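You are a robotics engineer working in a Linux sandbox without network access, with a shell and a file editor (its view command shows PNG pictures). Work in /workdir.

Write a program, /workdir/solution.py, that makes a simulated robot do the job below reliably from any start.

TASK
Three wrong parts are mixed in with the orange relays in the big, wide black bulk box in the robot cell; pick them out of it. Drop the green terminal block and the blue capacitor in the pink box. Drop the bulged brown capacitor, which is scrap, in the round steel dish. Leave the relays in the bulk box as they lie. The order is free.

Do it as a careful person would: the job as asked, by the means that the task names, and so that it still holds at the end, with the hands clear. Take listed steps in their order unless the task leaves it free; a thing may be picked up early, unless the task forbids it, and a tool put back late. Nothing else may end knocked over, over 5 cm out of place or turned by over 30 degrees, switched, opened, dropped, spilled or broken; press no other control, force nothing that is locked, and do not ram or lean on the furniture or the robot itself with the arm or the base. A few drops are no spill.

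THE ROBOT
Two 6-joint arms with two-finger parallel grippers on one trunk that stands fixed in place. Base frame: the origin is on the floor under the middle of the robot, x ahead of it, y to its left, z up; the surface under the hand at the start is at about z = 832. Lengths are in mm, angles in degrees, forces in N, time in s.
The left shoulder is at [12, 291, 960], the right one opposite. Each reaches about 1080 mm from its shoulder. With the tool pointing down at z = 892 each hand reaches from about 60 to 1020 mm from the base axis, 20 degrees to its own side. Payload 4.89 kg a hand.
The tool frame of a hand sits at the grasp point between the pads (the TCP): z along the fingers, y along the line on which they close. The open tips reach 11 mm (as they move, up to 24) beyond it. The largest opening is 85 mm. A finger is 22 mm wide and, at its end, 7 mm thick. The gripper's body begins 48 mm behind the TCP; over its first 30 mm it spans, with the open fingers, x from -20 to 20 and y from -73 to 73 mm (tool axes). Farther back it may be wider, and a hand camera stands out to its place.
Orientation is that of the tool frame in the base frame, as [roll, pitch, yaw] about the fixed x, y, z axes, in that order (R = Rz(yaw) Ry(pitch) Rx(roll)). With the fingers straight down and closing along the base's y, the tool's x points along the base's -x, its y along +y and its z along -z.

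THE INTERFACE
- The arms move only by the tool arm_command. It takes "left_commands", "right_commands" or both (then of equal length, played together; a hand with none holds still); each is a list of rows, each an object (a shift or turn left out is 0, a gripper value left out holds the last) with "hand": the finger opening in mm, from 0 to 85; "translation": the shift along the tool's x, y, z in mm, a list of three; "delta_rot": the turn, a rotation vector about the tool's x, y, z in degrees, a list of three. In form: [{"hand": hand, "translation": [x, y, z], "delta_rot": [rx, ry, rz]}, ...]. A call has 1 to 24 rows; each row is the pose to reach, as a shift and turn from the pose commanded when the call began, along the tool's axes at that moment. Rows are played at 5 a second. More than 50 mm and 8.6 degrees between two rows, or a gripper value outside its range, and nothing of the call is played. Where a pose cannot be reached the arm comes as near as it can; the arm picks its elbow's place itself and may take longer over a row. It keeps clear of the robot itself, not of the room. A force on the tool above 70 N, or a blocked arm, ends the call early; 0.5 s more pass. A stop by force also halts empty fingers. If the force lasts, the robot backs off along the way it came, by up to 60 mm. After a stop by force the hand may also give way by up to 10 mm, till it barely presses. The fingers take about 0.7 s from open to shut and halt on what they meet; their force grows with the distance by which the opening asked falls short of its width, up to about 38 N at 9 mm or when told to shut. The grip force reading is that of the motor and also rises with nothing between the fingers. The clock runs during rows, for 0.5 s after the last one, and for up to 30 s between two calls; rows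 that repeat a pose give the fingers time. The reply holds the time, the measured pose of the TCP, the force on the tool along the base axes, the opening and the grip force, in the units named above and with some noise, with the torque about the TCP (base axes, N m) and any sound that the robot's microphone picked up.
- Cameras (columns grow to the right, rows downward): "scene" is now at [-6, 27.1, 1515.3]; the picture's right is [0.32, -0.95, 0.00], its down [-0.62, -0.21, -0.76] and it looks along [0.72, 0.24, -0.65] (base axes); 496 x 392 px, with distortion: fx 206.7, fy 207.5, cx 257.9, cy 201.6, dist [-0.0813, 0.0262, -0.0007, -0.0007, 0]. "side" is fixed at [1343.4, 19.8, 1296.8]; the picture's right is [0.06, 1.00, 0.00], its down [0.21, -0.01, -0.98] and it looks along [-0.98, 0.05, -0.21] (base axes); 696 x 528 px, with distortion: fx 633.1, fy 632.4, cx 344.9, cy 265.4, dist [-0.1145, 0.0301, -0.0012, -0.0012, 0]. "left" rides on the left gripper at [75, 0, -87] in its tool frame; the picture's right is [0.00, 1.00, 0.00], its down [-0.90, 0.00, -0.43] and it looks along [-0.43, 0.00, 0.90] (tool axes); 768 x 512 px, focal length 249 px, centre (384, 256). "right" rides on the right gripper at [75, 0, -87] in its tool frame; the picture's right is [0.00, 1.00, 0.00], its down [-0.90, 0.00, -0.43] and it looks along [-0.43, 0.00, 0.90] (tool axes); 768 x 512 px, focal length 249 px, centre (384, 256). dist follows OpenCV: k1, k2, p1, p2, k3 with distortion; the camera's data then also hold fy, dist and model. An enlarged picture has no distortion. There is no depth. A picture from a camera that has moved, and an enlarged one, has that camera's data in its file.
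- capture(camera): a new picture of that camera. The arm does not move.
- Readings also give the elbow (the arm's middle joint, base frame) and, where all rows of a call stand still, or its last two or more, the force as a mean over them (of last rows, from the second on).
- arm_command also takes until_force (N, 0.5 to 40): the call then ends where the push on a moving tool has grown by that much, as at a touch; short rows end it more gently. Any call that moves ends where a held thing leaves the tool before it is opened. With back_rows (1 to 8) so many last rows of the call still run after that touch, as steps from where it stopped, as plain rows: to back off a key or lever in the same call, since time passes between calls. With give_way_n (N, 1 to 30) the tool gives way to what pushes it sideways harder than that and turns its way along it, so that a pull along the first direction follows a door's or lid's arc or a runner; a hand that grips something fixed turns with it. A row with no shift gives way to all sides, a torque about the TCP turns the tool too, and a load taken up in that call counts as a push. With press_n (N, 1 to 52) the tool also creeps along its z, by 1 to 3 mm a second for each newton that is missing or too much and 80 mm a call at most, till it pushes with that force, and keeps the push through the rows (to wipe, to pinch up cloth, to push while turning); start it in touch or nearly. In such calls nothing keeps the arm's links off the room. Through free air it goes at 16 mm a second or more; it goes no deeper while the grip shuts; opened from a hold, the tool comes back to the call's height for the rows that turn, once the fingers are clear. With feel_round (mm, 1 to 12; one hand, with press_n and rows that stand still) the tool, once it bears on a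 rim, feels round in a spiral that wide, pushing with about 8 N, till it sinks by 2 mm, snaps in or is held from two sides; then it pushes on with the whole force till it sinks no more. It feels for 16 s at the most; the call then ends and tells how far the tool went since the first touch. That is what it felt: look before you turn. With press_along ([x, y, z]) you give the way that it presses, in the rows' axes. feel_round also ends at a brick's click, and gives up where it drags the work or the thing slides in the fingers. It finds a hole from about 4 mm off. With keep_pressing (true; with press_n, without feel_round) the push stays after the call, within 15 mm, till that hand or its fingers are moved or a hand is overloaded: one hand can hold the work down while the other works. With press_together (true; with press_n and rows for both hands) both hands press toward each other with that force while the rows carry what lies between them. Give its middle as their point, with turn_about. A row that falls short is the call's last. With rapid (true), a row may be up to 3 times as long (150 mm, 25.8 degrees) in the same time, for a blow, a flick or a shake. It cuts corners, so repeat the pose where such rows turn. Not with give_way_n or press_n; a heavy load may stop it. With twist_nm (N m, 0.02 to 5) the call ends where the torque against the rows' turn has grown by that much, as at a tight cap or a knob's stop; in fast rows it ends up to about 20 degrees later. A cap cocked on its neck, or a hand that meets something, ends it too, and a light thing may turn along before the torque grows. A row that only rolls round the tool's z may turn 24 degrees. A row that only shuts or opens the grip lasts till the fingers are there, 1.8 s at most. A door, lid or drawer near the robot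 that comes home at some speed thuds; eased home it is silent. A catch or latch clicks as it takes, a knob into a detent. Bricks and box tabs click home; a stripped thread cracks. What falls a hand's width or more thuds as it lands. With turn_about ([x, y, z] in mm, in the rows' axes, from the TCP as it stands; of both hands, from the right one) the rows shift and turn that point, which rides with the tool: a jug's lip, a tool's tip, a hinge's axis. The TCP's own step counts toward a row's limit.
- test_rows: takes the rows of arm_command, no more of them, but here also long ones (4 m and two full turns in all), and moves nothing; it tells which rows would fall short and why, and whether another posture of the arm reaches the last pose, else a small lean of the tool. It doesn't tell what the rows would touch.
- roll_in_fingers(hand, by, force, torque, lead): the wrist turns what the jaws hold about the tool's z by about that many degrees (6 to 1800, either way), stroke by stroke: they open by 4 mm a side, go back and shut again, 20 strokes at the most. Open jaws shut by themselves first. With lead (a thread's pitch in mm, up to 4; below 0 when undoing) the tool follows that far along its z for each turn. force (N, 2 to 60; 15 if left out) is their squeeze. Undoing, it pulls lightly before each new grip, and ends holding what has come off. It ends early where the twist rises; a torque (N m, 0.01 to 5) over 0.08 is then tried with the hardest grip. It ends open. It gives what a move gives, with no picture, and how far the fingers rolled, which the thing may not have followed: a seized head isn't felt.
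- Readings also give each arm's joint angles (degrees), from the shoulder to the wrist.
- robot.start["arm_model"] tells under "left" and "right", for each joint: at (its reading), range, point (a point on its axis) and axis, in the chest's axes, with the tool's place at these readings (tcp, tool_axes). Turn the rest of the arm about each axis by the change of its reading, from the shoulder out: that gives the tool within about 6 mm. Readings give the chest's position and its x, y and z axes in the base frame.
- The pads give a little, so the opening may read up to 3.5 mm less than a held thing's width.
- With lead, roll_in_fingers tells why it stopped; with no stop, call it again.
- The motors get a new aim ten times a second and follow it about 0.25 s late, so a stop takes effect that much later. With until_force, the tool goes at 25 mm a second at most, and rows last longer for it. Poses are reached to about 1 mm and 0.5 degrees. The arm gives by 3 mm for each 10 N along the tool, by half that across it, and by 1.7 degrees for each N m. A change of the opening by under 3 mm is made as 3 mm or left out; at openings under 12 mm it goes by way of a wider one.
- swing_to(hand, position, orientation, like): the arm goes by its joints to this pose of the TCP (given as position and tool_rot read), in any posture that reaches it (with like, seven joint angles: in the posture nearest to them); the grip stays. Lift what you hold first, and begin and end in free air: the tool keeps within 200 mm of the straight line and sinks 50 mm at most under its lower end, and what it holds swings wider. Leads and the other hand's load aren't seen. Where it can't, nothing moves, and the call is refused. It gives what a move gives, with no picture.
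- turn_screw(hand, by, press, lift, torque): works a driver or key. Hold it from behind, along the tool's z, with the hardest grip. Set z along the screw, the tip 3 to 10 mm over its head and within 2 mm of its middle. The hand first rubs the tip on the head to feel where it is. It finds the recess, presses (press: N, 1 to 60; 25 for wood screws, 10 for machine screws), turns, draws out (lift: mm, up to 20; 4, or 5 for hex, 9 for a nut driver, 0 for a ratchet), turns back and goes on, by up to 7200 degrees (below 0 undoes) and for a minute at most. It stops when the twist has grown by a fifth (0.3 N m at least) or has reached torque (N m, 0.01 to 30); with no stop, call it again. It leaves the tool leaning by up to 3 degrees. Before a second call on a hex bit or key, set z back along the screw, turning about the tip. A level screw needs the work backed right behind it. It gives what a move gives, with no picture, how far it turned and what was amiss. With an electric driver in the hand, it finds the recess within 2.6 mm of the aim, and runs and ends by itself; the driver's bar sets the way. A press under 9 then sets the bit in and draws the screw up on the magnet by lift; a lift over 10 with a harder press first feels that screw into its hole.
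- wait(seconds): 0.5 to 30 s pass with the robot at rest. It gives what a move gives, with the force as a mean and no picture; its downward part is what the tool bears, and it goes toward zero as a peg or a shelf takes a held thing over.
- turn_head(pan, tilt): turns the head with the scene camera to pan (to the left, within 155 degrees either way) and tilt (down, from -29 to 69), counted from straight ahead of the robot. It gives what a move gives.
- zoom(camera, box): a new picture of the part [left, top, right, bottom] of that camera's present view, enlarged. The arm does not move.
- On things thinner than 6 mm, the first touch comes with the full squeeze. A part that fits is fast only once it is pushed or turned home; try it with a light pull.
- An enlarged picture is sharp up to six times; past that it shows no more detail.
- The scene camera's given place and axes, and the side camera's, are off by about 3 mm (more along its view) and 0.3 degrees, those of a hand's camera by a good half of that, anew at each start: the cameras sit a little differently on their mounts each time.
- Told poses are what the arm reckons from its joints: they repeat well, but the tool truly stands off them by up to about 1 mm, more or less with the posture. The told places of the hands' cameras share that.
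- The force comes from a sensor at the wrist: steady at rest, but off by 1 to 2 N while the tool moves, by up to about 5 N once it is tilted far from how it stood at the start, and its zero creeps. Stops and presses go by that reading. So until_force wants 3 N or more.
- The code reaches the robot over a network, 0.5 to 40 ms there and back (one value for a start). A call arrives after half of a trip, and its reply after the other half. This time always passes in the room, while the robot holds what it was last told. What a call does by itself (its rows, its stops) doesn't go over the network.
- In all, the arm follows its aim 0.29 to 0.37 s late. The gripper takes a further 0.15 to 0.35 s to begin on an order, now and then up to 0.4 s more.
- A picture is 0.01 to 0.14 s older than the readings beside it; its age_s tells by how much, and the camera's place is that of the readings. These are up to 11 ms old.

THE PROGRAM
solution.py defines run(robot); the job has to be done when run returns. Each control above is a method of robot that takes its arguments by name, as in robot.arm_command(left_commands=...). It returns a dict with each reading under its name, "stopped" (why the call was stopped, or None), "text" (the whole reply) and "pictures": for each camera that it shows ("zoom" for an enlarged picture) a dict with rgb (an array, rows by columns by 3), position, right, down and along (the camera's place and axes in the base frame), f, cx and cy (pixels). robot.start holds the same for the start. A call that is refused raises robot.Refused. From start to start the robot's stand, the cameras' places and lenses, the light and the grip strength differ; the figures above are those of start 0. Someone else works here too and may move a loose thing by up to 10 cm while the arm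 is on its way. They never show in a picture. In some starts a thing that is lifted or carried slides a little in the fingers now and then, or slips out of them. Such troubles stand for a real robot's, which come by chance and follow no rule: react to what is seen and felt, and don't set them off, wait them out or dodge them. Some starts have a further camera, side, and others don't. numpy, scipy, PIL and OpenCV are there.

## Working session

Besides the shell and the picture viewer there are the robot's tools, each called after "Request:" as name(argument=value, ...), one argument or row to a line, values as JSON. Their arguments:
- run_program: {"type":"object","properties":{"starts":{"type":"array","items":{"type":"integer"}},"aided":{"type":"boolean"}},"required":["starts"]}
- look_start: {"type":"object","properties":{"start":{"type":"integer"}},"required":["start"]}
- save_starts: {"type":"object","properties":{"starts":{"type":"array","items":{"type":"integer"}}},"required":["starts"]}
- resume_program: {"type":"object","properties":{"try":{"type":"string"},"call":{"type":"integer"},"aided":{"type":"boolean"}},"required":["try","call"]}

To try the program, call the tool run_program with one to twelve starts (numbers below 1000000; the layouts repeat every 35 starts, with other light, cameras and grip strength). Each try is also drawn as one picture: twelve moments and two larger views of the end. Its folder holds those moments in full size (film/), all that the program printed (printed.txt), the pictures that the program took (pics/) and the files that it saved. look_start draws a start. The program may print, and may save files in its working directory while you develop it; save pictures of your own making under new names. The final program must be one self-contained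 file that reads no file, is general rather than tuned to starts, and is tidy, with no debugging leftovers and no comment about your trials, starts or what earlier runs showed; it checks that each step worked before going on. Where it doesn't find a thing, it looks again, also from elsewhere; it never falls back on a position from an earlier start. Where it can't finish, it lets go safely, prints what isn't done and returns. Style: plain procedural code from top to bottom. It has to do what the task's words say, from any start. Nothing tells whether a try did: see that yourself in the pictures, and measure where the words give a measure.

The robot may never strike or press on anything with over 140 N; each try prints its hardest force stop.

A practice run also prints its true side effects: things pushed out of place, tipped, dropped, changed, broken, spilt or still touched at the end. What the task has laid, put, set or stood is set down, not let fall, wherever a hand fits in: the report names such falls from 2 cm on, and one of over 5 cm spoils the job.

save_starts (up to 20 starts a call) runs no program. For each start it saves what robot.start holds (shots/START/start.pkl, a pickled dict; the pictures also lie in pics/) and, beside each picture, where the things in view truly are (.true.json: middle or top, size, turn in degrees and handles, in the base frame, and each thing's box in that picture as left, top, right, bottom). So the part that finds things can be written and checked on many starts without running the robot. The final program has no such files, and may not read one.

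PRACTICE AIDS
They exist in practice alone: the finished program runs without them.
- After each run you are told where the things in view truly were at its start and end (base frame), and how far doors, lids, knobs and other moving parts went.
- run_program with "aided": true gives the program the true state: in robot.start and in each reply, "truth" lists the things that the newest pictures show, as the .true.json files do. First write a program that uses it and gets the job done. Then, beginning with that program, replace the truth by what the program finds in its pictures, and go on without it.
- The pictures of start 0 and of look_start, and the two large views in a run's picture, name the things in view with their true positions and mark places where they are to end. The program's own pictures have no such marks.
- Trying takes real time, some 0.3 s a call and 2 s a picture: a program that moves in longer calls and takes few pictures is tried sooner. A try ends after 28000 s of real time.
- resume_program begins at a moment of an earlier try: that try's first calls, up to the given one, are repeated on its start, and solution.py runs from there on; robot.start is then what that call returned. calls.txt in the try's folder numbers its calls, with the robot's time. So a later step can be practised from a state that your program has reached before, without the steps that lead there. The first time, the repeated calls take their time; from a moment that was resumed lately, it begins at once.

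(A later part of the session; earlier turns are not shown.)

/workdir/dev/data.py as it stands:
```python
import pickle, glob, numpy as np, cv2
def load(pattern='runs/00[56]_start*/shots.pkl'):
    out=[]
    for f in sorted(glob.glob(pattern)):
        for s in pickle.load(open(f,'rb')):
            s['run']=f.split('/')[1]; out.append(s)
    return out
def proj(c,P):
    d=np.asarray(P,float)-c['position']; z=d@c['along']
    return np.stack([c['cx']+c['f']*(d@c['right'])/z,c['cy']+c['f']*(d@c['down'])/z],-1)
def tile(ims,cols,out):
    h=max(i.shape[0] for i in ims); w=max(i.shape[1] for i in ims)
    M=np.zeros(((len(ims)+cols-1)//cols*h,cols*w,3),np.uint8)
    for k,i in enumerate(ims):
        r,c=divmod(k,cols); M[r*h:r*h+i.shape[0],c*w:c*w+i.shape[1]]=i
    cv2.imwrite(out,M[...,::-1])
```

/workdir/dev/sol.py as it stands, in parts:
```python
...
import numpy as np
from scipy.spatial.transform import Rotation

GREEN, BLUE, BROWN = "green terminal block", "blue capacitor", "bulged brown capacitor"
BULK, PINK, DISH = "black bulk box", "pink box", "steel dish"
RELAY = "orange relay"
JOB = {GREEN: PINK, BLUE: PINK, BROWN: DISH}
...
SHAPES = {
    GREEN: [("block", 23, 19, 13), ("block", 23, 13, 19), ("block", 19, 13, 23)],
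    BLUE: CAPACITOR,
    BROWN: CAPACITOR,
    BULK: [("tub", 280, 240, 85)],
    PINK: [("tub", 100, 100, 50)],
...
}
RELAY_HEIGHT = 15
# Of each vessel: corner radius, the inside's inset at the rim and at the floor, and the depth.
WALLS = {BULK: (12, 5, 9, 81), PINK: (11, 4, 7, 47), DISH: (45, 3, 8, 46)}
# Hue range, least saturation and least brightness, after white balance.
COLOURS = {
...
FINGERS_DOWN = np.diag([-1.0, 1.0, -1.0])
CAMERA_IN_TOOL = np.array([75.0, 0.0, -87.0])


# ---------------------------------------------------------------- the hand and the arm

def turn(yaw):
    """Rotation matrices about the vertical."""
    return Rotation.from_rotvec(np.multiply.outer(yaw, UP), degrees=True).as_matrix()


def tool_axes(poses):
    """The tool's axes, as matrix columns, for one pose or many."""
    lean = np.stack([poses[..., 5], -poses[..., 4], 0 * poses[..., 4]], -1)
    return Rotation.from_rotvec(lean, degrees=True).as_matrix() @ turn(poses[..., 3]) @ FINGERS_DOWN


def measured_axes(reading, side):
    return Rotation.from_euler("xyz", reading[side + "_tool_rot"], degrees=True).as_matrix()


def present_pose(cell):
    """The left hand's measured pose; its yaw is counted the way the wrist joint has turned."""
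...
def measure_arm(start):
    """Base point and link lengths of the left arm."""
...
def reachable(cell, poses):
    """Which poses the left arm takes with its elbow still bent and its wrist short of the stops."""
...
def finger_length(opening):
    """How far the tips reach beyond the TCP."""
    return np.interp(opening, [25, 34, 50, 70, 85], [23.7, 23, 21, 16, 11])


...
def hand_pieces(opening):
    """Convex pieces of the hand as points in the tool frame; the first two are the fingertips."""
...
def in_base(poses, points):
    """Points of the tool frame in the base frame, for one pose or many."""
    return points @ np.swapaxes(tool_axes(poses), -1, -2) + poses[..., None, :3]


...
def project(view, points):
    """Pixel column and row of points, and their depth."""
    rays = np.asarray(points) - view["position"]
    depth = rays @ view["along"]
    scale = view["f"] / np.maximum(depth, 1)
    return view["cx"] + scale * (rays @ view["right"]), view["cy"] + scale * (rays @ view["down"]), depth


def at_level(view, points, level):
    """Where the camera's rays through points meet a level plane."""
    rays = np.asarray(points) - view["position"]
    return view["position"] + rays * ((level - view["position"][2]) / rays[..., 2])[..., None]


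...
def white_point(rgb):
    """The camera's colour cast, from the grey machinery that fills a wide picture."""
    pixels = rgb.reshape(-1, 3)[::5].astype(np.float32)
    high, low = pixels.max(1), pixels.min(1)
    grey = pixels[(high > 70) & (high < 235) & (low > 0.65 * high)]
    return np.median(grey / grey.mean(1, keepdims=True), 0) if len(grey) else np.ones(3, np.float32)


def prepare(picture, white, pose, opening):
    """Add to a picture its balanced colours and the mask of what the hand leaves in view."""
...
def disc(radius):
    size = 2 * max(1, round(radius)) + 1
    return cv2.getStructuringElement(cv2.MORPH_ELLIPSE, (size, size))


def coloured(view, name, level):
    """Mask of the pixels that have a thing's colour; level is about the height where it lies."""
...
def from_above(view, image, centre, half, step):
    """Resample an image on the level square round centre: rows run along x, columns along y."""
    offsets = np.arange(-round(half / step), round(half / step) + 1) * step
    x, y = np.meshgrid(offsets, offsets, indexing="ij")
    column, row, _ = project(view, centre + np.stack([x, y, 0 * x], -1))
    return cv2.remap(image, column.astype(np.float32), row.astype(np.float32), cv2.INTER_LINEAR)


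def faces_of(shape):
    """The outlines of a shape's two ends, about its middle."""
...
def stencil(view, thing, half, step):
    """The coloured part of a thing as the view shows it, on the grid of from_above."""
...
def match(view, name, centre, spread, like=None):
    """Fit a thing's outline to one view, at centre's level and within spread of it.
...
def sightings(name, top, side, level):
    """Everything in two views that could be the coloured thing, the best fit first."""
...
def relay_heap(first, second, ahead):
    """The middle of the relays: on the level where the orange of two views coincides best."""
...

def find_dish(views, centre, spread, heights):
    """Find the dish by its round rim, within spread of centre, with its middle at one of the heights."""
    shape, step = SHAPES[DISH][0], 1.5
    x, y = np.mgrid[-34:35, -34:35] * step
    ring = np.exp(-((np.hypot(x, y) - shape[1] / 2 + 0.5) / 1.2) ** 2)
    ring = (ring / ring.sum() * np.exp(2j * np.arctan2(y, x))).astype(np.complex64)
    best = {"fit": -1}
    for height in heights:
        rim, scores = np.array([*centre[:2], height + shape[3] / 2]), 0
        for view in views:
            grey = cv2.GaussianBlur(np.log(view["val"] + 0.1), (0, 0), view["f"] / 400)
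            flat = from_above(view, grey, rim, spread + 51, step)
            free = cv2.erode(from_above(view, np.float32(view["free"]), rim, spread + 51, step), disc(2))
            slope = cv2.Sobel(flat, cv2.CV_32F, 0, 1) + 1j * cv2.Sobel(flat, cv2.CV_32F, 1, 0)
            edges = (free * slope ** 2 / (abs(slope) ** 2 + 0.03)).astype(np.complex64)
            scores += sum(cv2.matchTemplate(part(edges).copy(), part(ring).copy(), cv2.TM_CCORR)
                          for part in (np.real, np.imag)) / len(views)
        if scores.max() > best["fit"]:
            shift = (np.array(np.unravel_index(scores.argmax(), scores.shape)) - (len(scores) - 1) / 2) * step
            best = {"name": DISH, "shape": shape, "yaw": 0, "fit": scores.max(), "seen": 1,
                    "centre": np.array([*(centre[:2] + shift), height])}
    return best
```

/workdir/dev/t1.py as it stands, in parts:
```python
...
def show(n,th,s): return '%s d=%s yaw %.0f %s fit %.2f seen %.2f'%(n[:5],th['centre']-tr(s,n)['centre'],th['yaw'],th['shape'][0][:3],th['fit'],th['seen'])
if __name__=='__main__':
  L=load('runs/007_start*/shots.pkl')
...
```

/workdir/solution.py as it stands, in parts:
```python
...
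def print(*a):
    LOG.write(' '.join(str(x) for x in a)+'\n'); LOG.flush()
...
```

View /tmp/v/a.png

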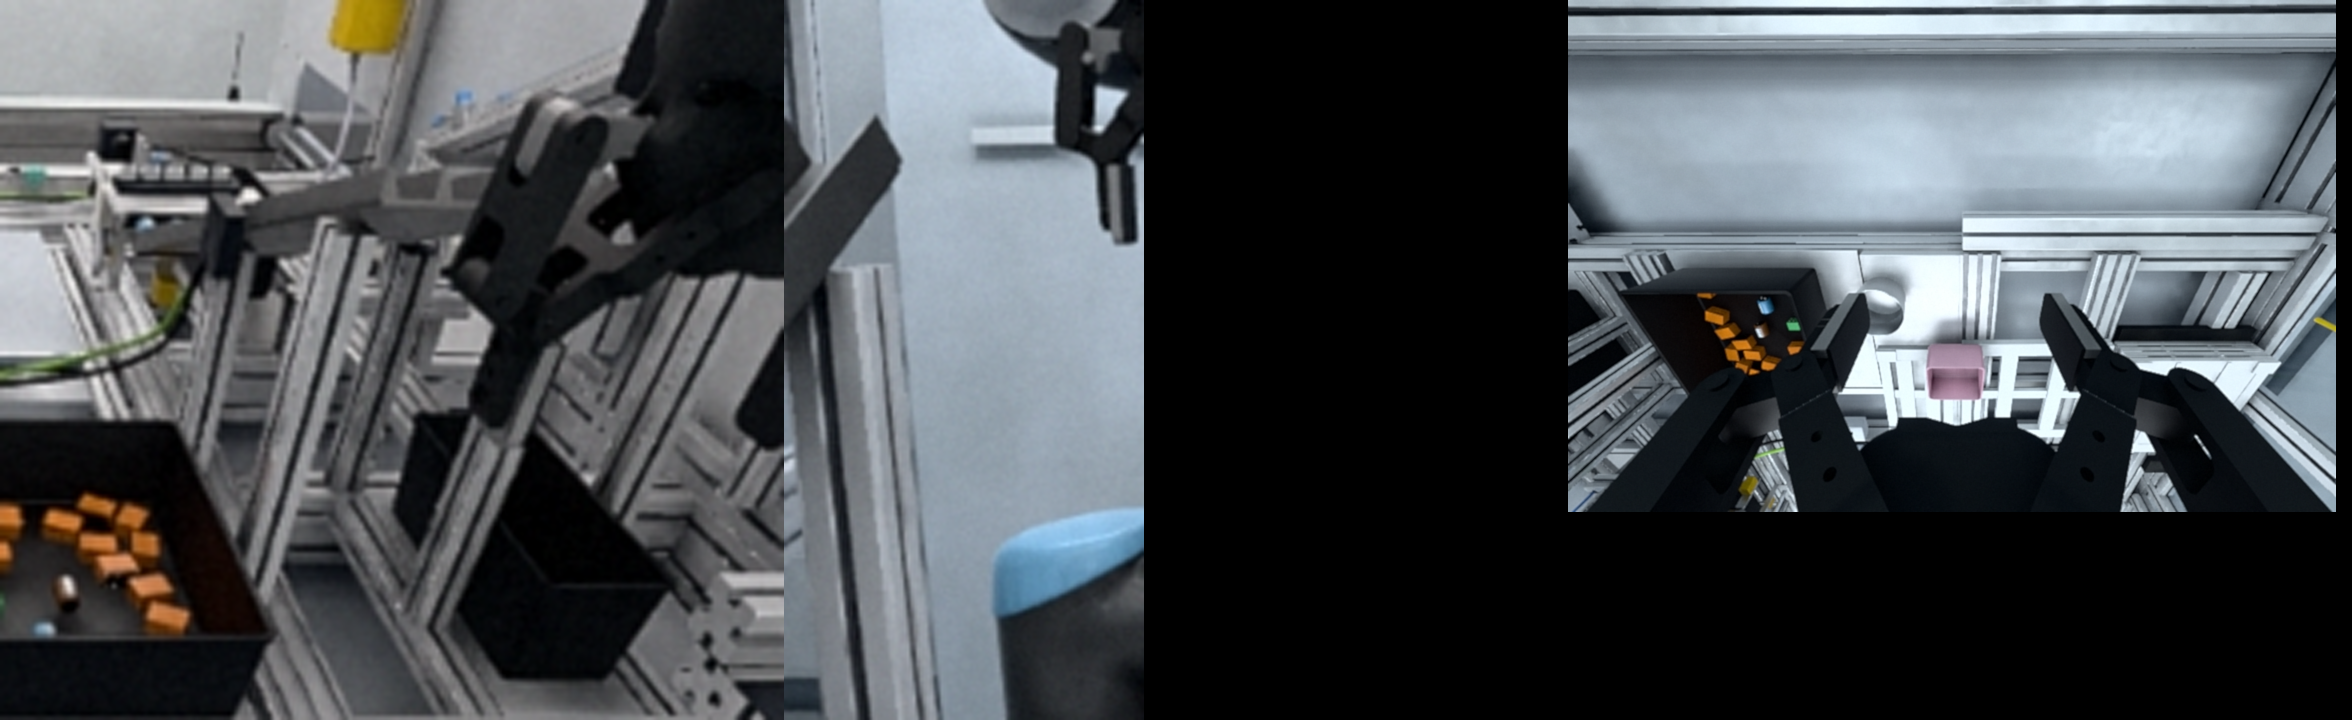

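```bash
cd /workdir; python3 - <<'E'
import re
h=open('dev/p1_head.py').read()
h=h.replace('''RELAY_HEIGHT = 15
''','''RELAY_HEIGHT = 15
# How far from its vessel's middle each part is let go, so that one does not land on another.
ASIDE = {GREEN: 17, BLUE: -17, BROWN: 0}
''').replace('DISH: (45, 3, 8, 46)','DISH: (45.5, 1.5, 8, 46)')
h=h.replace('''CAMERA_IN_TOOL = np.array([75.0, 0.0, -87.0])
''','''CAMERA_IN_TOOL = np.array([75.0, 0.0, -87.0])
WIDE_OPEN = 85
TOUCH = 5   # N

# Pairs of places for the left hand, high above the work, from which it surveys the cell.
LOOKOUTS = [
    ([620, 0, 1230], [600, -100, 1180]),
    ([680, 120, 1200], [560, 20, 1180]),
    ([560, 260, 1200], [480, 130, 1200]),
]
RIGHT_HAND_PARKED = [310, -260, 1340]
''')
open('dev/p1_head.py','w').write(h)
s=open('dev/p3_see.py').read()
s=s[:s.index('def find_dish')]
s+='''def rim_level(vessel):
    return vessel["centre"][2] + vessel["shape"][3] / 2


def floor_level(vessel):
    return rim_level(vessel) - WALLS[vessel["name"]][3]


def beyond_rim(vessel, points):
    """How far points lie outside a vessel's outline, seen from above; below 0 inside it."""
    corner = WALLS[vessel["name"]][0]
    local = (points - vessel["centre"]) @ turn(vessel["yaw"])
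    over = abs(local[..., :2]) - np.array(vessel["shape"][1:3]) / 2 + corner
    return np.linalg.norm(np.maximum(over, 0), axis=-1) + np.minimum(over.max(-1), 0) - corner


def contains(vessel, point):
    return beyond_rim(vessel, point) < -4 and floor_level(vessel) - 15 < point[2] < rim_level(vessel)


def slope_of(image):
    """An image's gradient as complex numbers."""
    return cv2.Sobel(image, cv2.CV_32F, 0, 1) + 1j * cv2.Sobel(image, cv2.CV_32F, 1, 0)


def fit_rim(vessel, views, spread, rises=(0,), turns=(0,)):
    """Shift a vessel by up to spread, and raise and turn it, to where its rim's edges show best."""
    step = 1.5
    half = round((vessel["shape"][1] / 2 + 12) / step)
    x, y = np.mgrid[-half:half + 1, -half:half + 1] * step
    greys = [cv2.GaussianBlur(np.log(view["val"] + 0.1), (0, 0), 0.6) for view in views]
    best = {"fit": -1}
    for rise in rises:
        rim, edges = np.append(vessel["centre"][:2], rim_level(vessel) + rise), 0
        for view, grey in zip(views, greys):
            slope = slope_of(from_above(view, grey, rim, spread + half * step, step))
            free = from_above(view, np.float32(view["free"]), rim, spread + half * step, step)
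            edges += cv2.erode(free, disc(2)) * slope ** 2 / (abs(slope) ** 2 + 0.03) / len(views)
        for angle in turns:
            turned = dict(vessel, yaw=vessel["yaw"] + angle)
            distance = np.float32(beyond_rim(turned, rim + np.stack([x, y, 0 * x], -1)))
            ring = sum(np.exp(-((distance + inset) / 1.5) ** 2) for inset in (0, WALLS[vessel["name"]][1]))
            ring = ring / ring.sum() * np.exp(2j * np.angle(slope_of(distance)))
            scores = sum(cv2.matchTemplate(np.float32(part(edges)), np.float32(part(ring)), cv2.TM_CCORR)
                         for part in (np.real, np.imag))
            if scores.max() > best["fit"]:
                shift = (np.array(np.unravel_index(scores.argmax(), scores.shape)) - (len(scores) - 1) / 2) * step
                best = dict(turned, centre=vessel["centre"] + [*shift, rise], fit=scores.max())
    return best


def vessel_near(name, view, centre):
    """The vessel as one view shows it near centre and at that height, or None."""
    if name == DISH:
        dish = fit_rim({"name": DISH, "shape": SHAPES[DISH][0], "yaw": 0, "centre": centre}, [view], 130)
        return dish if dish["fit"] > 0.45 else None
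    box = match(view, name, centre, 120)
    if box["fit"] < 0.65 or box["seen"] < 0.4:
        return None
    return box if name == PINK else fit_rim(box, [view], 24, turns=range(-3, 4))


def vessels_in(first, second, ahead):
    """The vessels that two views from high up show, by name."""
    heap = relay_heap(first, second, ahead)
    if heap is None:
        return {}
    floor = heap[2] - RELAY_HEIGHT / 2
    found = {BULK: vessel_near(BULK, second, np.append(heap[:2], floor + WALLS[BULK][3] - SHAPES[BULK][0][3] / 2))}
    found[PINK] = next((box for box in sightings(PINK, first, second, floor + 40) if box["fit"] > 0.65), None)
    dish = {"name": DISH, "shape": SHAPES[DISH][0], "yaw": 0, "centre": np.append(ahead, floor)}
    dish = fit_rim(dish, [first, second], 400, rises=range(0, 70, 6))
    dish = fit_rim(dish, [first, second], 12, rises=range(-6, 7))
    found[DISH] = dish if dish["fit"] > 0.6 else None
    return {name: vessel for name, vessel in found.items() if vessel}


def still_there(cell, view, part):
    """False if a close view shows the part's place without the part's colour."""
    _, length, width, height = part["shape"]
    grid = np.array(list(product(np.linspace(-0.4, 0.4, 9), np.linspace(-0.45, 0.45, 9), [0.2])))
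    points = part["centre"] + grid * [length, width, height] @ turn(part["yaw"]).T
    column, row, _ = project(view, points)
    pixels = tuple(np.clip([row, column], 0, np.subtract(view["free"].shape, 1)[:, None]).astype(int))
    shown = view["free"][pixels]
    for vessel in cell["vessels"].values():
        if contains(vessel, part["centre"]):
            shown &= beyond_rim(vessel, at_level(view, points, rim_level(vessel))) < -10
    colour = coloured(view, RELAY if part["name"] == BROWN else part["name"], part["centre"][2])
    return shown.mean() < 0.3 or colour[pixels][shown].mean() > 0.15
'''
open('dev/p3_see.py','w').write(s)
E
cat > dev/p4_plan.py <<'E'


# ---------------------------------------------------------------- planning

def travel_height(cell):
    """The TCP's height at which the fingers and a held part pass over every rim."""
    return max(rim_level(vessel) for vessel in cell["vessels"].values()) + 52


def feeder_side(cell):
    """The least y that the hand may reach: the feeder stands right behind the bulk box's right wall."""
    box = cell["vessels"][BULK]
    return box["centre"][1] + (faces_of(box["shape"])[0] @ turn(box["yaw"]).T)[:, 1].min()


def feeder_room(cell, poses):
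    """How far the wide open hand stays from the feeder's side."""
    points = np.vstack(hand_pieces(WIDE_OPEN))
    extremes = points[ConvexHull(points).vertices]
    return poses[:, 1] + (tool_axes(poses)[:, 1] @ extremes.T).min(1) - feeder_side(cell)


def backed_off(poses, height):
    """Poses drawn back along the fingers until the TCP is at a height."""
    fingers = tool_axes(poses)[..., 2]
    shift = fingers * ((height - poses[..., 2]) / fingers[..., 2])[..., None]
    return poses + np.concatenate([shift, 0 * shift], -1)


def outward(cell, point):
    """The level direction from the arm's base to a point."""
    way = point[:2] - cell["arm"]["base"][:2]
    return way / np.linalg.norm(way)


def viewing_pose(cell, spot, camera, rise):
    """A pose, rise above travel height, with the camera near (x, y) and the spot clear of the fingers."""
    shifts = range(-200, 201, 20)
    x, y, yaw, lean = np.array(list(product(shifts, shifts, range(-210, 181, 30), (0, 10, 20, 30))), float).T
    poses = np.column_stack([camera[0] + x, camera[1] + y, 0 * x + travel_height(cell) + rise, yaw,
                             np.outer(lean, outward(cell, spot))])
    axes = tool_axes(poses)
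    poses[:, :2] -= (axes @ CAMERA_IN_TOOL)[:, :2]
    rays = np.einsum("nij,ni->nj", axes, spot - poses[:, :3]) - CAMERA_IN_TOOL
    ahead, aside = np.degrees(np.arctan2(rays[:, :2].T, rays[:, 2]))
    cost = np.hypot(x, y) + 0.6 * lean + 0.1 * abs(yaw - present_pose(cell)[3])
    cost += 5 * np.maximum(abs(ahead + 8) - 10, 0) + 5 * np.maximum(abs(aside) - 35, 0)
    return poses[np.where(reachable(cell, poses) & (feeder_room(cell, poses) > 5), cost, np.inf).argmin()]


def neighbour_gaps(view, part):
    """Map, in mm steps round the part, of the distance to the relays and the other parts."""
    mask = sum(coloured(view, name, part["centre"][2]) for name in (RELAY, GREEN, BLUE))
    others = np.uint8(from_above(view, np.float32(mask), part["centre"], 80, 1) > 0.5)
    others[cv2.dilate(stencil(view, part, 80, 1), disc(3)) > 0] = 0
    return cv2.distanceTransform(1 - cv2.morphologyEx(others, cv2.MORPH_OPEN, disc(2)), cv2.DIST_L2, 5)


def clearance(cell, part, gaps, points):
    """The least distance of points from the walls, the feeder's side and the part's neighbours."""
    row, column = np.clip((points - part["centre"])[:, :2].T + len(gaps) / 2, 0, len(gaps) - 1).astype(int)
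    tops = part["centre"][2] - part["shape"][3] / 2 + RELAY_HEIGHT + 3
    room = np.minimum(np.maximum(gaps[row, column], points[:, 2] - tops), points[:, 1] - feeder_side(cell))
    for name, vessel in cell["vessels"].items():
        _, at_rim, at_floor, depth = WALLS[name]
        below, beside = rim_level(vessel) - points[:, 2], beyond_rim(vessel, points)
        if contains(vessel, part["centre"]):
            beside = -beside - np.interp(below, [0, depth], [at_rim, at_floor])
        room = np.minimum(room, np.maximum(beside, -below))
    return room.min()


def grasp_options(cell, part):
    """All grasps in reach with the fingertips on the floor: poses, openings, gripped widths and costs."""
    form, length, width, height = part["shape"]
    quarter, skew, pitch, roll, shift, play = np.array(list(product(
        range(-3, 4), (0, -12, 12, -24, 24), range(-42, 43, 6), range(-15, 16, 5), (0, -5, 5), (7, 3.5)))).T
    yaw = part["yaw"] + 90 * quarter + skew
    lean = np.einsum("nij,jn->ni", turn(yaw)[:, :2, :2], [pitch, roll])
    poses = np.column_stack([np.zeros((len(yaw), 3)), yaw, lean])
    axes = tool_axes(poses)
    outline = np.vstack(faces_of(part["shape"])) @ turn(part["yaw"]).T
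    openings = 2 * np.round(abs(axes[..., 1] @ outline.T).max(1) + play)
    lowest = 11 * abs(axes[:, 2, 0]) + (openings / 2 + 7) * abs(axes[:, 2, 1])
    hold = (height / 2 + shift * axes[:, 2, 0] - lowest) / -axes[:, 2, 2]   # from the part's middle to the tips
    poses[:, :3] = (part["centre"] + shift[:, None] * axes[..., 0]
                    + (hold - finger_length(openings))[:, None] * axes[..., 2])

    lengthwise = quarter % 2 == 1
    cost = (0.06 * abs(pitch) + 0.1 * abs(roll) + 0.12 * abs(skew) + 0.2 * abs(shift) - 0.6 * np.minimum(hold, 9)
            - 0.7 * play + 4 * (lengthwise & (form == "roller")) + 0.003 * abs(yaw))
    for pose in cell["blocked"]:
        cost += 6 * (abs(poses - pose) < [12, 12, 20, 20, 10, 10]).all(1)
    usable = (hold > 1.5) & reachable(cell, poses) & reachable(cell, backed_off(poses, travel_height(cell)))
    order = np.flatnonzero(usable)[cost[usable].argsort()]
    return zip(poses[order], openings[order], np.where(lengthwise, length, width)[order], cost[order])


def plan_grasp(cell, part, view):
    """The best grasp that clears everything round the part, as (pose, opening, width), or None.

    The hand widens toward the wrist, so where it fits at the end it also gets there along its fingers.
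    """
    gaps, hands = neighbour_gaps(view, part), {}
    best, least = None, np.inf
    for pose, opening, width, cost in grasp_options(cell, part):
        if cost >= least:
            break
        if opening not in hands:
            tip = finger_length(opening)
            between = [(x, y, tip) for x in (-11, 0, 11) for y in np.linspace(-opening / 2, opening / 2, 12)]
            hands[opening] = np.vstack(hand_pieces(opening) + [between])
        room = clearance(cell, part, gaps, in_base(pose, hands[opening]))
        cost += 1.2 * max(7 - room, 0)
        if room >= 1 and cost < least:
            best, least = (pose, opening, width), cost
    return best


def release_pose(cell, name):
    """Where the hand lets a part go: low in its vessel, and as upright as the arm's reach allows."""
    vessel = cell["vessels"][JOB[name]]
    yaw = (vessel["yaw"] + 45) % 90 - 45
    tips = vessel["centre"] + turn(yaw) @ [ASIDE[name], 0, -10]
    poses = np.array([[0, 0, 0, yaw, *(lean * outward(cell, tips))] for lean in range(0, 28, 3)])
    poses[:, :3] = tips - finger_length(20) * tool_axes(poses)[..., 2]
    usable = reachable(cell, poses) & reachable(cell, backed_off(poses, travel_height(cell)))
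    return poses[usable.argmax()] if usable.any() else None
E
cat > dev/p5_act.py <<'E'


# ---------------------------------------------------------------- moving and looking

def rows_between(reading, side, positions, axes):
    """Rows of arm_command that lead a hand from its measured pose through these poses."""
    start = measured_axes(reading, side)
    shifts = (positions - reading[side + "_position"]) @ start
    turns = Rotation.from_matrix(start.T @ axes).as_rotvec(degrees=True)
    return [{"translation": shift.tolist(), "delta_rot": turned.tolist()} for shift, turned in zip(shifts, turns)]


def move(cell, pose, opening=None, feeling=False):
    """Move the left hand straight to a pose. False if a touch, while feeling, or a lost part ended the move."""
    while True:
        start = present_pose(cell)
        way = pose - start
        count = int(max(np.linalg.norm(way[:3]) / 25, (abs(way[3]) + np.linalg.norm(way[4:])) / 7)) + 1
        poses = start + np.outer(np.arange(1, count + 1)[:24] / count, way)
        if abs(way[3]) > 10 and BULK in cell["vessels"]:
            # A turning hand swings its camera round; it does so farther from the feeder.
            poses[:count - 1, 1] += np.clip(-feeder_room(cell, poses), 0, 40)[:count - 1]
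        rows = rows_between(cell["now"], "left", poses[:, :3], tool_axes(poses))
        if opening is not None:
            rows = [dict(row, hand=float(opening)) for row in rows]
        cell["now"] = cell["robot"].arm_command(left_commands=rows, **({"until_force": TOUCH} if feeling else {}))
        stopped = cell["now"]["stopped"]
        if stopped and not feeling and "held" not in stopped:
            raise RuntimeError(stopped)
        if stopped or count <= 24:
            return not stopped


def arrived(cell, pose):
    return np.abs(present_pose(cell) - pose).max() < 3


def set_fingers(cell, opening):
    """Open or shut the left hand where it stands, and return the width that it comes to."""
    cell["now"] = cell["robot"].arm_command(left_commands=[{"hand": float(opening)}] * 3)
    return cell["now"]["left_gripper_width"]


def holding(cell, width):
    return abs(cell["now"]["left_gripper_width"] - width) < 4.5


def withdraw(cell):
    """Draw the hand back along its fingers to travel height, also if a part is lost on the way."""
    top = backed_off(present_pose(cell), travel_height(cell))
    if present_pose(cell)[2] < top[2] - 3 and not move(cell, top):
        move(cell, top)


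def park_right_arm(cell):
    """Lift the right hand and draw it back, out of the left arm's way."""
    for goal in ([*cell["now"]["right_position"][:2], RIGHT_HAND_PARKED[2]], RIGHT_HAND_PARKED):
        positions = np.linspace(cell["now"]["right_position"], goal, 11)[1:]
        axes = np.tile(measured_axes(cell["now"], "right"), (10, 1, 1))
        cell["now"] = cell["robot"].arm_command(right_commands=rows_between(cell["now"], "right", positions, axes))
        if cell["now"]["stopped"]:
            raise RuntimeError(cell["now"]["stopped"])


def look(cell):
    """A new view from the left hand's camera."""
    picture = cell["robot"].capture(camera="left")["pictures"]["left"]
    if "white" not in cell:
        cell["white"] = white_point(picture["rgb"])
    return prepare(picture, cell["white"], present_pose(cell), cell["now"]["left_gripper_width"])


def look_at(cell, spot, camera, rise=0):
    """Open the empty hand and view a spot, with the camera as near to (x, y) as the arm gets."""
    move(cell, viewing_pose(cell, spot, camera, rise), WIDE_OPEN)
    return look(cell)


def survey(cell, wanted):
    """View the cell from one pair of lookouts after another till the wanted vessels are found."""
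    wanted = set(wanted)
    for pair in LOOKOUTS:
        views = []
        for place in pair:
            pose = np.array([*place, 0, 0, 0.0])
            if not move(cell, pose):
                move(cell, pose)
            views.append(look(cell))
        found = vessels_in(*views, np.mean(pair, 0)[:2] + [40, 50])
        cell["vessels"].update({name: found[name] for name in wanted & set(found)})
        wanted -= set(found)
        if not wanted:
            return True
    return False


def follow_vessel(cell, name, view):
    """Bring a vessel's place up to date from a view, or failing that by a new survey."""
    vessel = vessel_near(name, view, cell["vessels"][name]["centre"])
    if vessel:
        cell["vessels"][name] = vessel
    return bool(vessel) or survey(cell, [name])


# ---------------------------------------------------------------- the job

def spots_to_search(cell, name):
    """Where a part may lie, the likeliest place first. Also checks where the bulk box stands."""
    box = cell["vessels"][BULK]
    view = look_at(cell, box["centre"], box["centre"][:2] + [-90, 40], rise=110)
    if not follow_vessel(cell, BULK, view):
        return []
    box = cell["vessels"][BULK]
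    middle = np.append(box["centre"][:2], floor_level(box) + SHAPES[name][0][3] / 2)
    glimpse = match(view, name, middle, box["shape"][1] / 2)
    spots = [glimpse["centre"]] if glimpse["fit"] > 0.55 and contains(box, glimpse["centre"]) else []
    if name in cell["let go at"]:
        spots.append(np.append(cell["let go at"].pop(name)[:2], middle[2]))
    spots += [middle + [x, 0, 0] for x in (-60, 60)]
    between = np.mean([vessel["centre"][:2] for vessel in cell["vessels"].values()], 0)
    return spots + [np.append(between + [x, y], middle[2]) for x in (0, -150, 120, -280) for y in (0, 160, -160)]


def locate(cell, name):
    """Find a part in two views, one of them from right above it. Returns it and that view, or None."""
    for spot in spots_to_search(cell, name):
        for _ in range(3):
            box = cell["vessels"][BULK]
            inward = box["centre"][:2] - spot[:2]
            if not contains(box, spot) or np.linalg.norm(inward) < 60:
                inward = -outward(cell, spot)
            side = look_at(cell, spot, spot[:2] + 90 * inward / np.linalg.norm(inward))
            top = look_at(cell, spot, spot[:2])
            parts = [part for part in sightings(name, top, side, spot[2]) if part["fit"] > 0.65 and part["seen"] > 0.6]
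            if not parts:
                break
            if np.linalg.norm(parts[0]["centre"] - spot) < 20:
                return on_floor(cell, parts[0], top), top
            spot = parts[0]["centre"]
    return None


def on_floor(cell, part, view):
    """A part that lies about on the bulk box's floor, set exactly on it."""
    box = cell["vessels"][BULK]
    level = floor_level(box) + part["shape"][3] / 2
    if contains(box, part["centre"]) and part["centre"][2] < level + 9:
        return dict(part, centre=at_level(view, part["centre"], level))
    return part


def pick(cell, part, pose, opening, width):
    """Feel down to the floor on both sides of a part, grip it and lift it. True if it is held."""
    hover = backed_off(pose, travel_height(cell))
    move(cell, hover, opening)
    clear = arrived(cell, hover) and move(cell, backed_off(pose, pose[2] + 32), feeling=True)
    if clear and not still_there(cell, look(cell), part):
        withdraw(cell)
        return False
    touched = clear and not move(cell, backed_off(pose, pose[2] - 7), feeling=True)
    low = present_pose(cell)
    if not clear or low[2] > pose[2] + 7:
        cell["blocked"].append(pose)
        withdraw(cell)
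        return False
    if touched:
        move(cell, backed_off(low, low[2] + 0.8))
    cell["taken at"] = present_pose(cell), opening
    set_fingers(cell, 0)
    if not holding(cell, width):
        cell["blocked"].append(pose)
        set_fingers(cell, opening)
    withdraw(cell)
    return holding(cell, width) and cell["now"]["left_gripper_width"] < opening - 4


def deliver(cell, name, width):
    """Carry the held part to its vessel, make sure that it is below, and let go low inside it."""
    for _ in range(5):
        pose = release_pose(cell, name)
        if pose is None:
            break
        move(cell, backed_off(pose, travel_height(cell)))
        if not holding(cell, width):
            break
        before = cell["vessels"][JOB[name]]["centre"]
        if not follow_vessel(cell, JOB[name], look(cell)):
            break
        if np.linalg.norm(cell["vessels"][JOB[name]]["centre"] - before) > 10 or not holding(cell, width):
            continue
        pose = release_pose(cell, name)
        if pose is not None and arrived(cell, backed_off(pose, travel_height(cell)), 12):
            move(cell, pose, feeling=True)
        if present_pose(cell)[2] < pose[2] + 15:
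            set_fingers(cell, width + 9)
            break
        withdraw(cell)
    cell["let go at"][name] = present_pose(cell)
    withdraw(cell)


def put_back(cell):
    """If the hand still holds something, lay it down where it was taken."""
    if cell["now"]["left_gripper_width"] > 8 and cell["now"]["left_gripper_force"] > 10:
        pose, opening = cell["taken at"]
        withdraw(cell)
        move(cell, backed_off(pose, travel_height(cell)))
        move(cell, backed_off(pose, pose[2] + 2), feeling=True)
        set_fingers(cell, opening)
    withdraw(cell)


def is_sorted(cell, name):
    """Look straight down into a part's vessel: does the part lie in it?"""
    centre = cell["vessels"][JOB[name]]["centre"]
    view = look_at(cell, centre, centre[:2])
    vessel = vessel_near(JOB[name], view, centre)
    if not vessel:
        return False
    cell["vessels"][JOB[name]] = vessel
    part = match(view, name, np.append(vessel["centre"][:2], floor_level(vessel) + SHAPES[name][0][3] / 2), 45)
    return part["fit"] > 0.45 and contains(vessel, part["centre"])


def sort_part(cell, name):
    """Bring one part to its vessel, starting over after any mishap. True once it is seen there."""
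    for _ in range(7):
        found = locate(cell, name)
        if not found:
            return False
        part, view = found
        if contains(cell["vessels"][JOB[name]], part["centre"]):
            return True
        grasp = plan_grasp(cell, part, view)
        if not grasp:
            return False
        if pick(cell, part, *grasp):
            deliver(cell, name, cell["now"]["left_gripper_width"])
            put_back(cell)
            if is_sorted(cell, name):
                return True
    return False


def run(robot):
    cell = {"robot": robot, "now": robot.start, "arm": measure_arm(robot.start),
            "vessels": {}, "blocked": [], "let go at": {}}
    to_do = list(JOB)
    try:
        park_right_arm(cell)
        if not survey(cell, WALLS):
            print("Not found:", ", ".join(name for name in WALLS if name not in cell["vessels"]))
        for name in 2 * list(JOB):
            if name in to_do and {BULK, JOB[name]} <= set(cell["vessels"]) and sort_part(cell, name):
                to_do.remove(name)
    except (RuntimeError, robot.Refused) as trouble:
        print("Stopped:", trouble)
        put_back(cell)
    for name in to_do:
        print(f"Not done: the {name} is not seen in the {JOB[name]}.")
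    if not to_do:
        print("All three parts are sorted.")
E
sed -i 's/^from scipy.spatial.transform import Rotation/from scipy.spatial import ConvexHull\nfrom scipy.spatial.transform import Rotation/' dev/p1_head.py
python3 - <<'E'
s=open('/workdir/dev/p5_act.py').read()
s=s.replace('''def arrived(cell, pose):
    return np.abs(present_pose(cell) - pose).max() < 3''','''def arrived(cell, pose, within=3):
    return np.abs(present_pose(cell) - pose).max() < within''')
open('/workdir/dev/p5_act.py','w').write(s)
E
cat > dev/mk.sh <<'E'
#!/bin/bash
# mk.sh [wrapper]  -> dev/sol.py, and solution.py (+ optional dev wrapper)
cd /workdir
cat dev/p1_head.py dev/p2_hand.py dev/p3_see.py dev/p4_plan.py dev/p5_act.py > dev/sol.py
if [ -n "$1" ]; then cat dev/sol.py "$@" > solution.py; fi
E
chmod +x dev/mk.sh; dev/mk.sh; wc dev/sol.py; python3 -c "
import sys,pickle; sys.path.insert(0,'dev')
from sol import *
st=pickle.load(open('shots/0/start.pkl','rb')); print(measure_arm(st)); print(st.keys())"
```

```text
  832  5020 39532 dev/sol.py
{'base': array([ 60.2, 419.9, 960. ]), 'length': np.float64(816.9574238773793), 'offset': np.float64(133.97099000000003), 'wrist': np.float64(99.98965000000003), 'hand': np.float64(241.89216)}
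dict_keys(['stopped', 'text', 'time_s', 'left_position', 'left_tool_rot', 'left_force', 'left_wrist_torque', 'left_gripper_width', 'left_gripper_force', 'left_joint angles', 'left_elbow', 'right_position', 'right_tool_rot', 'right_force', 'right_wrist_torque', 'right_gripper_width', 'right_gripper_force', 'right_joint angles', 'right_elbow', 'chest position', 'chest axes', 'head pan, tilt', 'pictures', 'arm_model'])
```

```bash
cd /workdir; cat > dev/mc.py <<'E'
import sys,time,pickle; sys.path.insert(0,'dev')
from t1 import *
from multiprocessing import Pool
L=load('runs/007_start15/shots.pkl'); T=[s for s in L if s['tag']=='over2'][0]['truth']
T2=[s for s in L if s['tag']=='over'][0]['truth']
rel={tuple(np.round(np.array(t['centre'])/6)):t for t in T+T2 if 'relay' in t['name']}.values()
rel=list(rel)
arm=measure_arm(pickle.load(open('shots/0/start.pkl','rb')))
OFF={'A':np.array([0,50,0.]),'B':np.array([50,-50,0.]),'C':np.zeros(3)}
P0={GREEN:([680,-120,946.5],90),BLUE:([634,-160,949],0),BROWN:([689,-185,949],0)}
def rect(c,l,w,yaw): return (np.array([[l,w,0],[-l,w,0],[-l,-w,0],[l,-w,0]])/2)@turn(yaw).T+c
def mkcell(o):
    return {'arm':arm,'blocked':[],'vessels':{BULK:dict(name=BULK,shape=SHAPES[BULK][0],yaw=0,centre=np.array([700,-175,978.5])+o),
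      PINK:dict(name=PINK,shape=SHAPES[PINK][0],yaw=0,centre=np.array([758,178,988.])+o),DISH:dict(name=DISH,shape=SHAPES[DISH][0],yaw=0,centre=np.array([620,50,969.])+o)}}
def obstacles(name,c):
    m=np.zeros((161,161),np.uint8)
    R=[rect(np.array(t['centre']),t['size'][0],t['size'][1],t['yaw']) for t in rel]
    R+=[rect(np.array(P0[n][0]),*SHAPES[n][0][1:3],P0[n][1]) for n in list(JOB)[list(JOB).index(name)+1:]]
    for r in R: cv2.fillConvexPoly(m,np.int32(((r-c)[:,1::-1]+80)*16),1,shift=4)
    return m
def one(a):
    lay,name,c,yaw=a
    o=OFF[lay]; cell=mkcell(o)
    part=dict(name=name,shape=SHAPES[name][0],yaw=yaw,centre=c+o)
    m=obstacles(name,c)
    sol.neighbour_gaps=lambda v,p: cv2.distanceTransform(1-m,cv2.DIST_L2,5)
    t=time.time(); g=sol.plan_grasp(cell,part,None); t=time.time()-t
    if g is None: return (a,None,t)
    pose,op,w=g; ax=tool_axes(pose); hold=finger_length(op)-(part['centre']-pose[:3])@ax[:,2]
    room=clearance(cell,part,sol.neighbour_gaps(0,0),in_base(pose,np.vstack(hand_pieces(op))))
    return (a,dict(pose=pose,op=op,w=w,hold=hold,room=room,pr=turn(pose[3])[:2,:2].T@pose[4:],skew=(pose[3]-yaw+45)%90-45),t)
def sample(rng,name):
    while True:
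        d=rng.uniform(40,100); a=rng.uniform(0,2*np.pi); c=np.array(P0[name][0])+[d*np.cos(a),d*np.sin(a),0]; yaw=rng.uniform(-90,90)
        r=rect(c,*SHAPES[name][0][1:3],yaw)
        if (abs(r[:,0]-700)>130).any() or (abs(r[:,1]+175)>110).any(): continue
        own=np.zeros((161,161),np.uint8); cv2.fillConvexPoly(own,np.int32(((r-c)[:,1::-1]+80)*16),1,shift=4)
        if (cv2.dilate(own,disc(2))&obstacles(name,c)).any(): continue
        return c,yaw
if __name__=='__main__':
    print(len(rel),[ (t['size'],t['yaw']) for t in rel[:2]])
    for lay in 'ACB':
        for n in JOB: print(lay,n[:5],one((lay,n,np.array(P0[n][0]),P0[n][1]))[1:])
    rng=np.random.default_rng(1); N=int(sys.argv[1])
    A=[(lay,n,*sample(rng,n)) for lay in 'ACB' for n in JOB for i in range(N)]
    with Pool(2) as p: R=p.map(one,A,1)
    pickle.dump(R,open('/tmp/mc.pkl','wb'))
    for lay in 'ACB':
        for n in JOB:
            r=[x for x in R if x[0][0]==lay and x[0][1]==n]; ok=[x[1] for x in r if x[1]]
            print(lay,n[:5],'none %d/%d'%(len(r)-len(ok),len(r)),'hold<4: %d'%sum(x['hold']<4 for x in ok),'room<3: %d'%sum(x['room']<3 for x in ok),'tight %d'%sum(x['op']<x['w']+10 for x in ok),'ends %d'%sum(x['w']in(28,19) for x in ok),'t max %.1f'%max(x[2] for x in r))
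            for x in r:
                if not x[1]: print('     ',x[0][2],round(x[0][3]))
E
time python3 dev/mc.py 20
```

```text
11 [([29.0, 15.0, 24.0], 4.0), ([29.0, 15.0, 24.0], -152.0)]
A green ({'pose': array([680. , -70. , 963.2,  90. ,   0. ,   0. ]), 'op': np.float64(32.0), 'w': np.int64(19), 'hold': np.float64(6.499999999999989), 'room': np.float64(16.0), 'pr': array([0., 0.]), 'skew': np.float64(0.0)}, 0.19074535369873047)
A blue  ({'pose': array([ 634. , -110. ,  963.2,    0. ,    0. ,    0. ]), 'op': np.float64(32.0), 'w': np.int64(18), 'hold': np.float64(8.99999999999999), 'room': np.float64(21.0), 'pr': array([0., 0.]), 'skew': np.float64(0.0)}, 0.14028286933898926)
A bulge ({'pose': array([ 684. , -135. ,  963.2,    0. ,    0. ,    0. ]), 'op': np.float64(32.0), 'w': np.int64(18), 'hold': np.float64(8.99999999999999), 'room': np.float64(16.0), 'pr': array([0., 0.]), 'skew': np.float64(0.0)}, 0.14065837860107422)
C green ({'pose': array([ 680. , -120. ,  963.2,   90. ,    0. ,    0. ]), 'op': np.float64(32.0), 'w': np.int64(19), 'hold': np.float64(6.499999999999989), 'room': np.float64(16.0), 'pr': array([0., 0.]), 'skew': np.float64(0.0)}, 0.14850473403930664)
C blue  ({'pose': array([ 634. , -160. ,  963.2,    0. ,    0. ,    0. ]), 'op': np.float64(32.0), 'w': np.int64(18), 'hold': np.float64(8.99999999999999), 'room': np.float64(21.0), 'pr': array([0., 0.]), 'skew': np.float64(0.0)}, 0.14269113540649414)
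C bulge ({'pose': array([ 685.6, -185. ,  964.9,    0. ,   12. ,    0. ]), 'op': np.float64(32.0), 'w': np.int64(18), 'hold': np.float64(6.862943175415072), 'room': np.float64(14.028047511680597), 'pr': array([12.,  0.]), 'skew': np.float64(0.0)}, 0.1393277645111084)
B green ({'pose': array([ 729.2, -166.3,  964.3,  102. ,    2.5,  -11.7]), 'op': np.float64(38.0), 'w': np.int64(19), 'hold': np.float64(4.3070916882524415), 'room': np.float64(9.072456225144833), 'pr': array([-12.,  -0.]), 'skew': np.float64(12.0)}, 0.1937718391418457)
B blue  ({'pose': array([ 680.6, -210. ,  964.9, -180. ,   12. ,    0. ]), 'op': np.float64(32.0), 'w': np.int64(18), 'hold': np.float64(6.862943175415072), 'room': np.float64(9.713686318959162), 'pr': array([-12.,   0.]), 'skew': np.float64(0.0)}, 0.14561009407043457)
B bulge ({'pose': array([ 737.1, -235. ,  965.6, -180. ,   24. ,    0. ]), 'op': np.float64(32.0), 'w': np.int64(18), 'hold': np.float64(7.180354394703196), 'room': np.float64(11.19999885559082), 'pr': array([-24.,   0.]), 'skew': np.float64(0.0)}, 0.1327676773071289)
A green none 2/20 hold<4: 5 room<3: 6 tight 4 ends 6 t max 6.8
      [ 598.6 -120.2  946.5] -76
      [633.6 -84.3 946.5] 79
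A blue  none 2/20 hold<4: 1 room<3: 0 tight 4 ends 5 t max 13.0
      [629.1 -84.2 949. ] -42
      [634.  -82.8 949. ] -18
A bulge none 0/20 hold<4: 1 room<3: 1 tight 0 ends 1 t max 4.5
C green none 4/20 hold<4: 9 room<3: 4 tight 5 ends 8 t max 6.7
      [701.  -84.5 946.5] -34
      [700.5 -83.9 946.5] 45
      [ 758.4 -175.5  946.5] 39
      [ 592.7 -121.1  946.5] -49
C blue  none 2/20 hold<4: 3 room<3: 1 tight 2 ends 3 t max 11.9
      [ 602.4 -117.3  949. ] -21
      [ 590.1 -122.4  949. ] -60
C bulge none 0/20 hold<4: 3 room<3: 1 tight 0 ends 1 t max 2.6
B green none 5/20 hold<4: 10 room<3: 8 tight 1 ends 9 t max 3.9
      [ 762.1 -156.1  946.5] 83
      [ 726.4 -163.   946.5] -30
      [ 754.7 -185.5  946.5] 90
      [ 720.9 -167.   946.5] -36
      [626.9 -89.4 946.5] -24
B blue  none 2/20 hold<4: 3 room<3: 3 tight 1 ends 9 t max 7.7
      [ 600.8 -125.4  949. ] -12
      [ 602.5 -221.4  949. ] 53
B bulge none 0/20 hold<4: 7 room<3: 1 tight 0 ends 5 t max 3.0
real	2m50.590s
user	5m33.229s
sys	0m0.338s
```

```bash
cd /workdir; cat > dev/w_log.py <<'E'


# ================= development wrapper
import pickle, time, traceback
np.set_printoptions(precision=1, suppress=True, linewidth=220)
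_LOG = open('log.txt', 'w'); _SH = []; _T = {}; _C = {}
_NM = {PINK: 'pink antistatic box'}
def _log(*a):
    _LOG.write(' '.join(str(x) for x in a) + '\n'); _LOG.flush()
def _fmt(x):
    if isinstance(x, dict):
        if 'centre' in x and 'name' in x:
            t = _T.get(_NM.get(x['name'], x['name']))
            return '<%s %s %s yaw %.0f fit %.2f seen %.2f%s>' % (x['name'][:5], x['shape'], x['centre'], x['yaw'], x.get('fit', 0), x.get('seen', 0), ' err %s' % (x['centre'] - t['centre']) if t else '')
        if 'rgb' in x or 'robot' in x: return '.'
        return '{' + ', '.join(_fmt(v) for v in x.values()) + '}'
    if isinstance(x, (list, tuple)): return '[' + ', '.join(_fmt(v) for v in x[:3]) + ']'
    return str(x)
class _Spy:
    def __init__(s, r): s.r = r; s.start = r.start; s.Refused = r.Refused; s.n = 0
    def __getattr__(s, k):
        f = getattr(s.r, k)
        def g(**kw):
            r = f(**kw); s.n += 1
            for t in r.get('truth') or []:
                if 'relay' in t['name']: continue
                o = _T.get(t['name'])
                if o and np.linalg.norm(np.subtract(o['centre'], t['centre'])) > 3 and k == 'capture': _log('      truth', t['name'], t['centre'], t['yaw'], t['tilt'])
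                _T[t['name']] = t
            if k == 'arm_command':
                _log('    #%d t%.0f' % (s.n, r['time_s']), len(kw.get('left_commands', [])), 'rows', 'feel' if 'until_force' in kw else '', present_pose({'now': r}), 'w', r['left_gripper_width'], r['left_gripper_force'], 'F', r['left_force'], r['stopped'] or '',
                     [l for l in r['text'].split('\n') if not l.startswith(('time_s', 'left_', 'right_', 'chest', 'head', 'left joints', 'right joints', 'stops so', 'stopped'))] or '')
            return r
        return g
def _trace(name):
    f = globals()[name]
    def g(*a, **k):
        t = time.time(); r = f(*a, **k)
        _log('  ', name, [x[:5] for x in a if isinstance(x, str)] or '', '->', _fmt(r), '(%.1fs)' % (time.time() - t)); return r
    globals()[name] = g
for _n in 'vessels_in vessel_near sightings viewing_pose still_there plan_grasp plan_slide slide locate pick release_pose is_sorted sort_part spots_to_search'.split():
    if _n in globals(): _trace(_n)
_look = look
def look(cell):
    v = _look(cell); _C['cell'] = cell
    _SH.append(dict(tag=traceback.extract_stack()[-2].name + '<' + traceback.extract_stack()[-3].name, pic={k: v[k] for k in ('rgb', 'position', 'right', 'down', 'along', 'f', 'cx', 'cy')},
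                    pose=present_pose(cell), w=cell['now']['left_gripper_width'], truth=list(_T.values()), white=cell['white']))
    _log('    look', len(_SH) - 1, _SH[-1]['tag'])
    return v
_run = run
def run(robot):
    try:
        _run(_Spy(robot))
    finally:
        pickle.dump(_SH, open('views.pkl', 'wb'))
E
dev/mk.sh dev/w_log.py
```

```text
(no output)
```

Request:
run_program(
  starts=[0,1],
  aided=true,
)

```text
start 0: the program ran to its end; ended at 150 s after 76 calls; force stops 0; side effects: none; picture: runs/008_start0/film.png
truly, at the start (base frame, mm): green terminal block middle [680.0, -70.0, 946.0], turned 90.0 degrees; pink antistatic box middle [758.0, 228.0, 988.0], turned 90.0 degrees; blue capacitor middle [634.0, -110.0, 949.0], turned 90.0 degrees; bulged brown capacitor middle [689.0, -135.0, 949.0], turned 90.0 degrees; steel dish middle [620.0, 100.0, 969.0], turned 90.0 degrees; orange relay middle [600.0, -204.0, 947.0], turned 171.0 degrees; orange relay middle [661.0, -208.0, 947.0], turned -113.0 degrees; orange relay middle [596.0, -42.0, 947.0], turned 4.0 degrees; orange relay middle [698.0, -202.0, 947.0], turned -75.0 degrees; black bulk box middle [700.0, -125.0, 978.0], turned 90.0 degrees; orange relay middle [724.0, -182.0, 947.0], turned 96.0 degrees; orange relay middle [751.0, -208.0, 947.0], turned -11.0 degrees
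truly, at the end (base frame, mm): green terminal block middle [775.0, 229.0, 972.0], turned 1.0 degrees; pink antistatic box middle [758.0, 228.0, 988.0], turned 90.0 degrees; blue capacitor middle [746.0, 227.0, 977.0], turned 85.0 degrees; bulged brown capacitor middle [612.0, 101.0, 957.0], turned 93.0 degrees; steel dish middle [620.0, 100.0, 969.0], turned 90.0 degrees; orange relay middle [739.0, -40.0, 947.0], turned -152.0 degrees; orange relay middle [596.0, -43.0, 947.0], turned 4.0 degrees; narrow white tray middle [870.0, 150.0, 953.0], turned 90.0 degrees; orange relay middle [794.0, -53.0, 947.0], turned 148.0 degrees; orange relay middle [743.0, -80.0, 947.0], turned -88.0 degrees; black bulk box middle [700.0, -125.0, 978.0], turned 90.0 degrees; orange relay middle [790.0, -101.0, 947.0], turned 177.0 degrees; orange relay middle [785.0, -147.0, 947.0], turned -112.0 degrees; orange relay middle [754.0, -171.0, 947.0], turned -98.0 degrees; orange relay middle [724.0, -182.0, 947.0], turned 96.0 degrees; orange relay middle [805.0, -179.0, 947.0], turned 64.0 degrees
All three parts are sorted.

start 1: the program ran to its end; ended at 351 s after 202 calls; force stops 0; side effects: none; picture: runs/008_start1/film.png
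truly, at the start (base frame, mm): green terminal block middle [730.0, -170.0, 946.0], turned 90.0 degrees; pink antistatic box middle [808.0, 128.0, 988.0], turned 90.0 degrees; blue capacitor middle [684.0, -210.0, 949.0], turned 90.0 degrees; bulged brown capacitor middle [739.0, -235.0, 949.0], turned 90.0 degrees; steel dish middle [670.0, 0.0, 969.0], turned 90.0 degrees; orange relay middle [645.0, -143.0, 947.0], turned 4.0 degrees; orange relay middle [650.0, -305.0, 947.0], turned 171.0 degrees
truly, at the end (base frame, mm): green terminal block middle [827.0, 123.0, 971.0], turned 4.0 degrees; pink antistatic box middle [808.0, 128.0, 988.0], turned 90.0 degrees; blue capacitor middle [790.0, 127.0, 978.0], turned -90.0 degrees; bulged brown capacitor middle [688.0, -1.0, 957.0], turned -84.0 degrees; steel dish middle [670.0, 0.0, 969.0], turned 90.0 degrees; orange relay middle [646.0, -143.0, 947.0], turned 4.0 degrees; orange relay middle [650.0, -305.0, 947.0], turned 171.0 degrees; black bulk box middle [750.0, -225.0, 978.0], turned 90.0 degrees; orange relay middle [711.0, -309.0, 947.0], turned -113.0 degrees; orange relay middle [789.0, -140.0, 947.0], turned -152.0 degrees; orange relay middle [748.0, -302.0, 947.0], turned -75.0 degrees; orange relay middle [793.0, -180.0, 947.0], turned -89.0 degrees; orange relay middle [774.0, -282.0, 947.0], turned 96.0 degrees; orange relay middle [804.0, -271.0, 947.0], turned -98.0 degrees; orange relay middle [801.0, -309.0, 947.0], turned -11.0 degrees; orange relay middle [840.0, -201.0, 947.0], turned 177.0 degrees
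Not done: the bulged brown capacitor is not seen in the steel dish.
```

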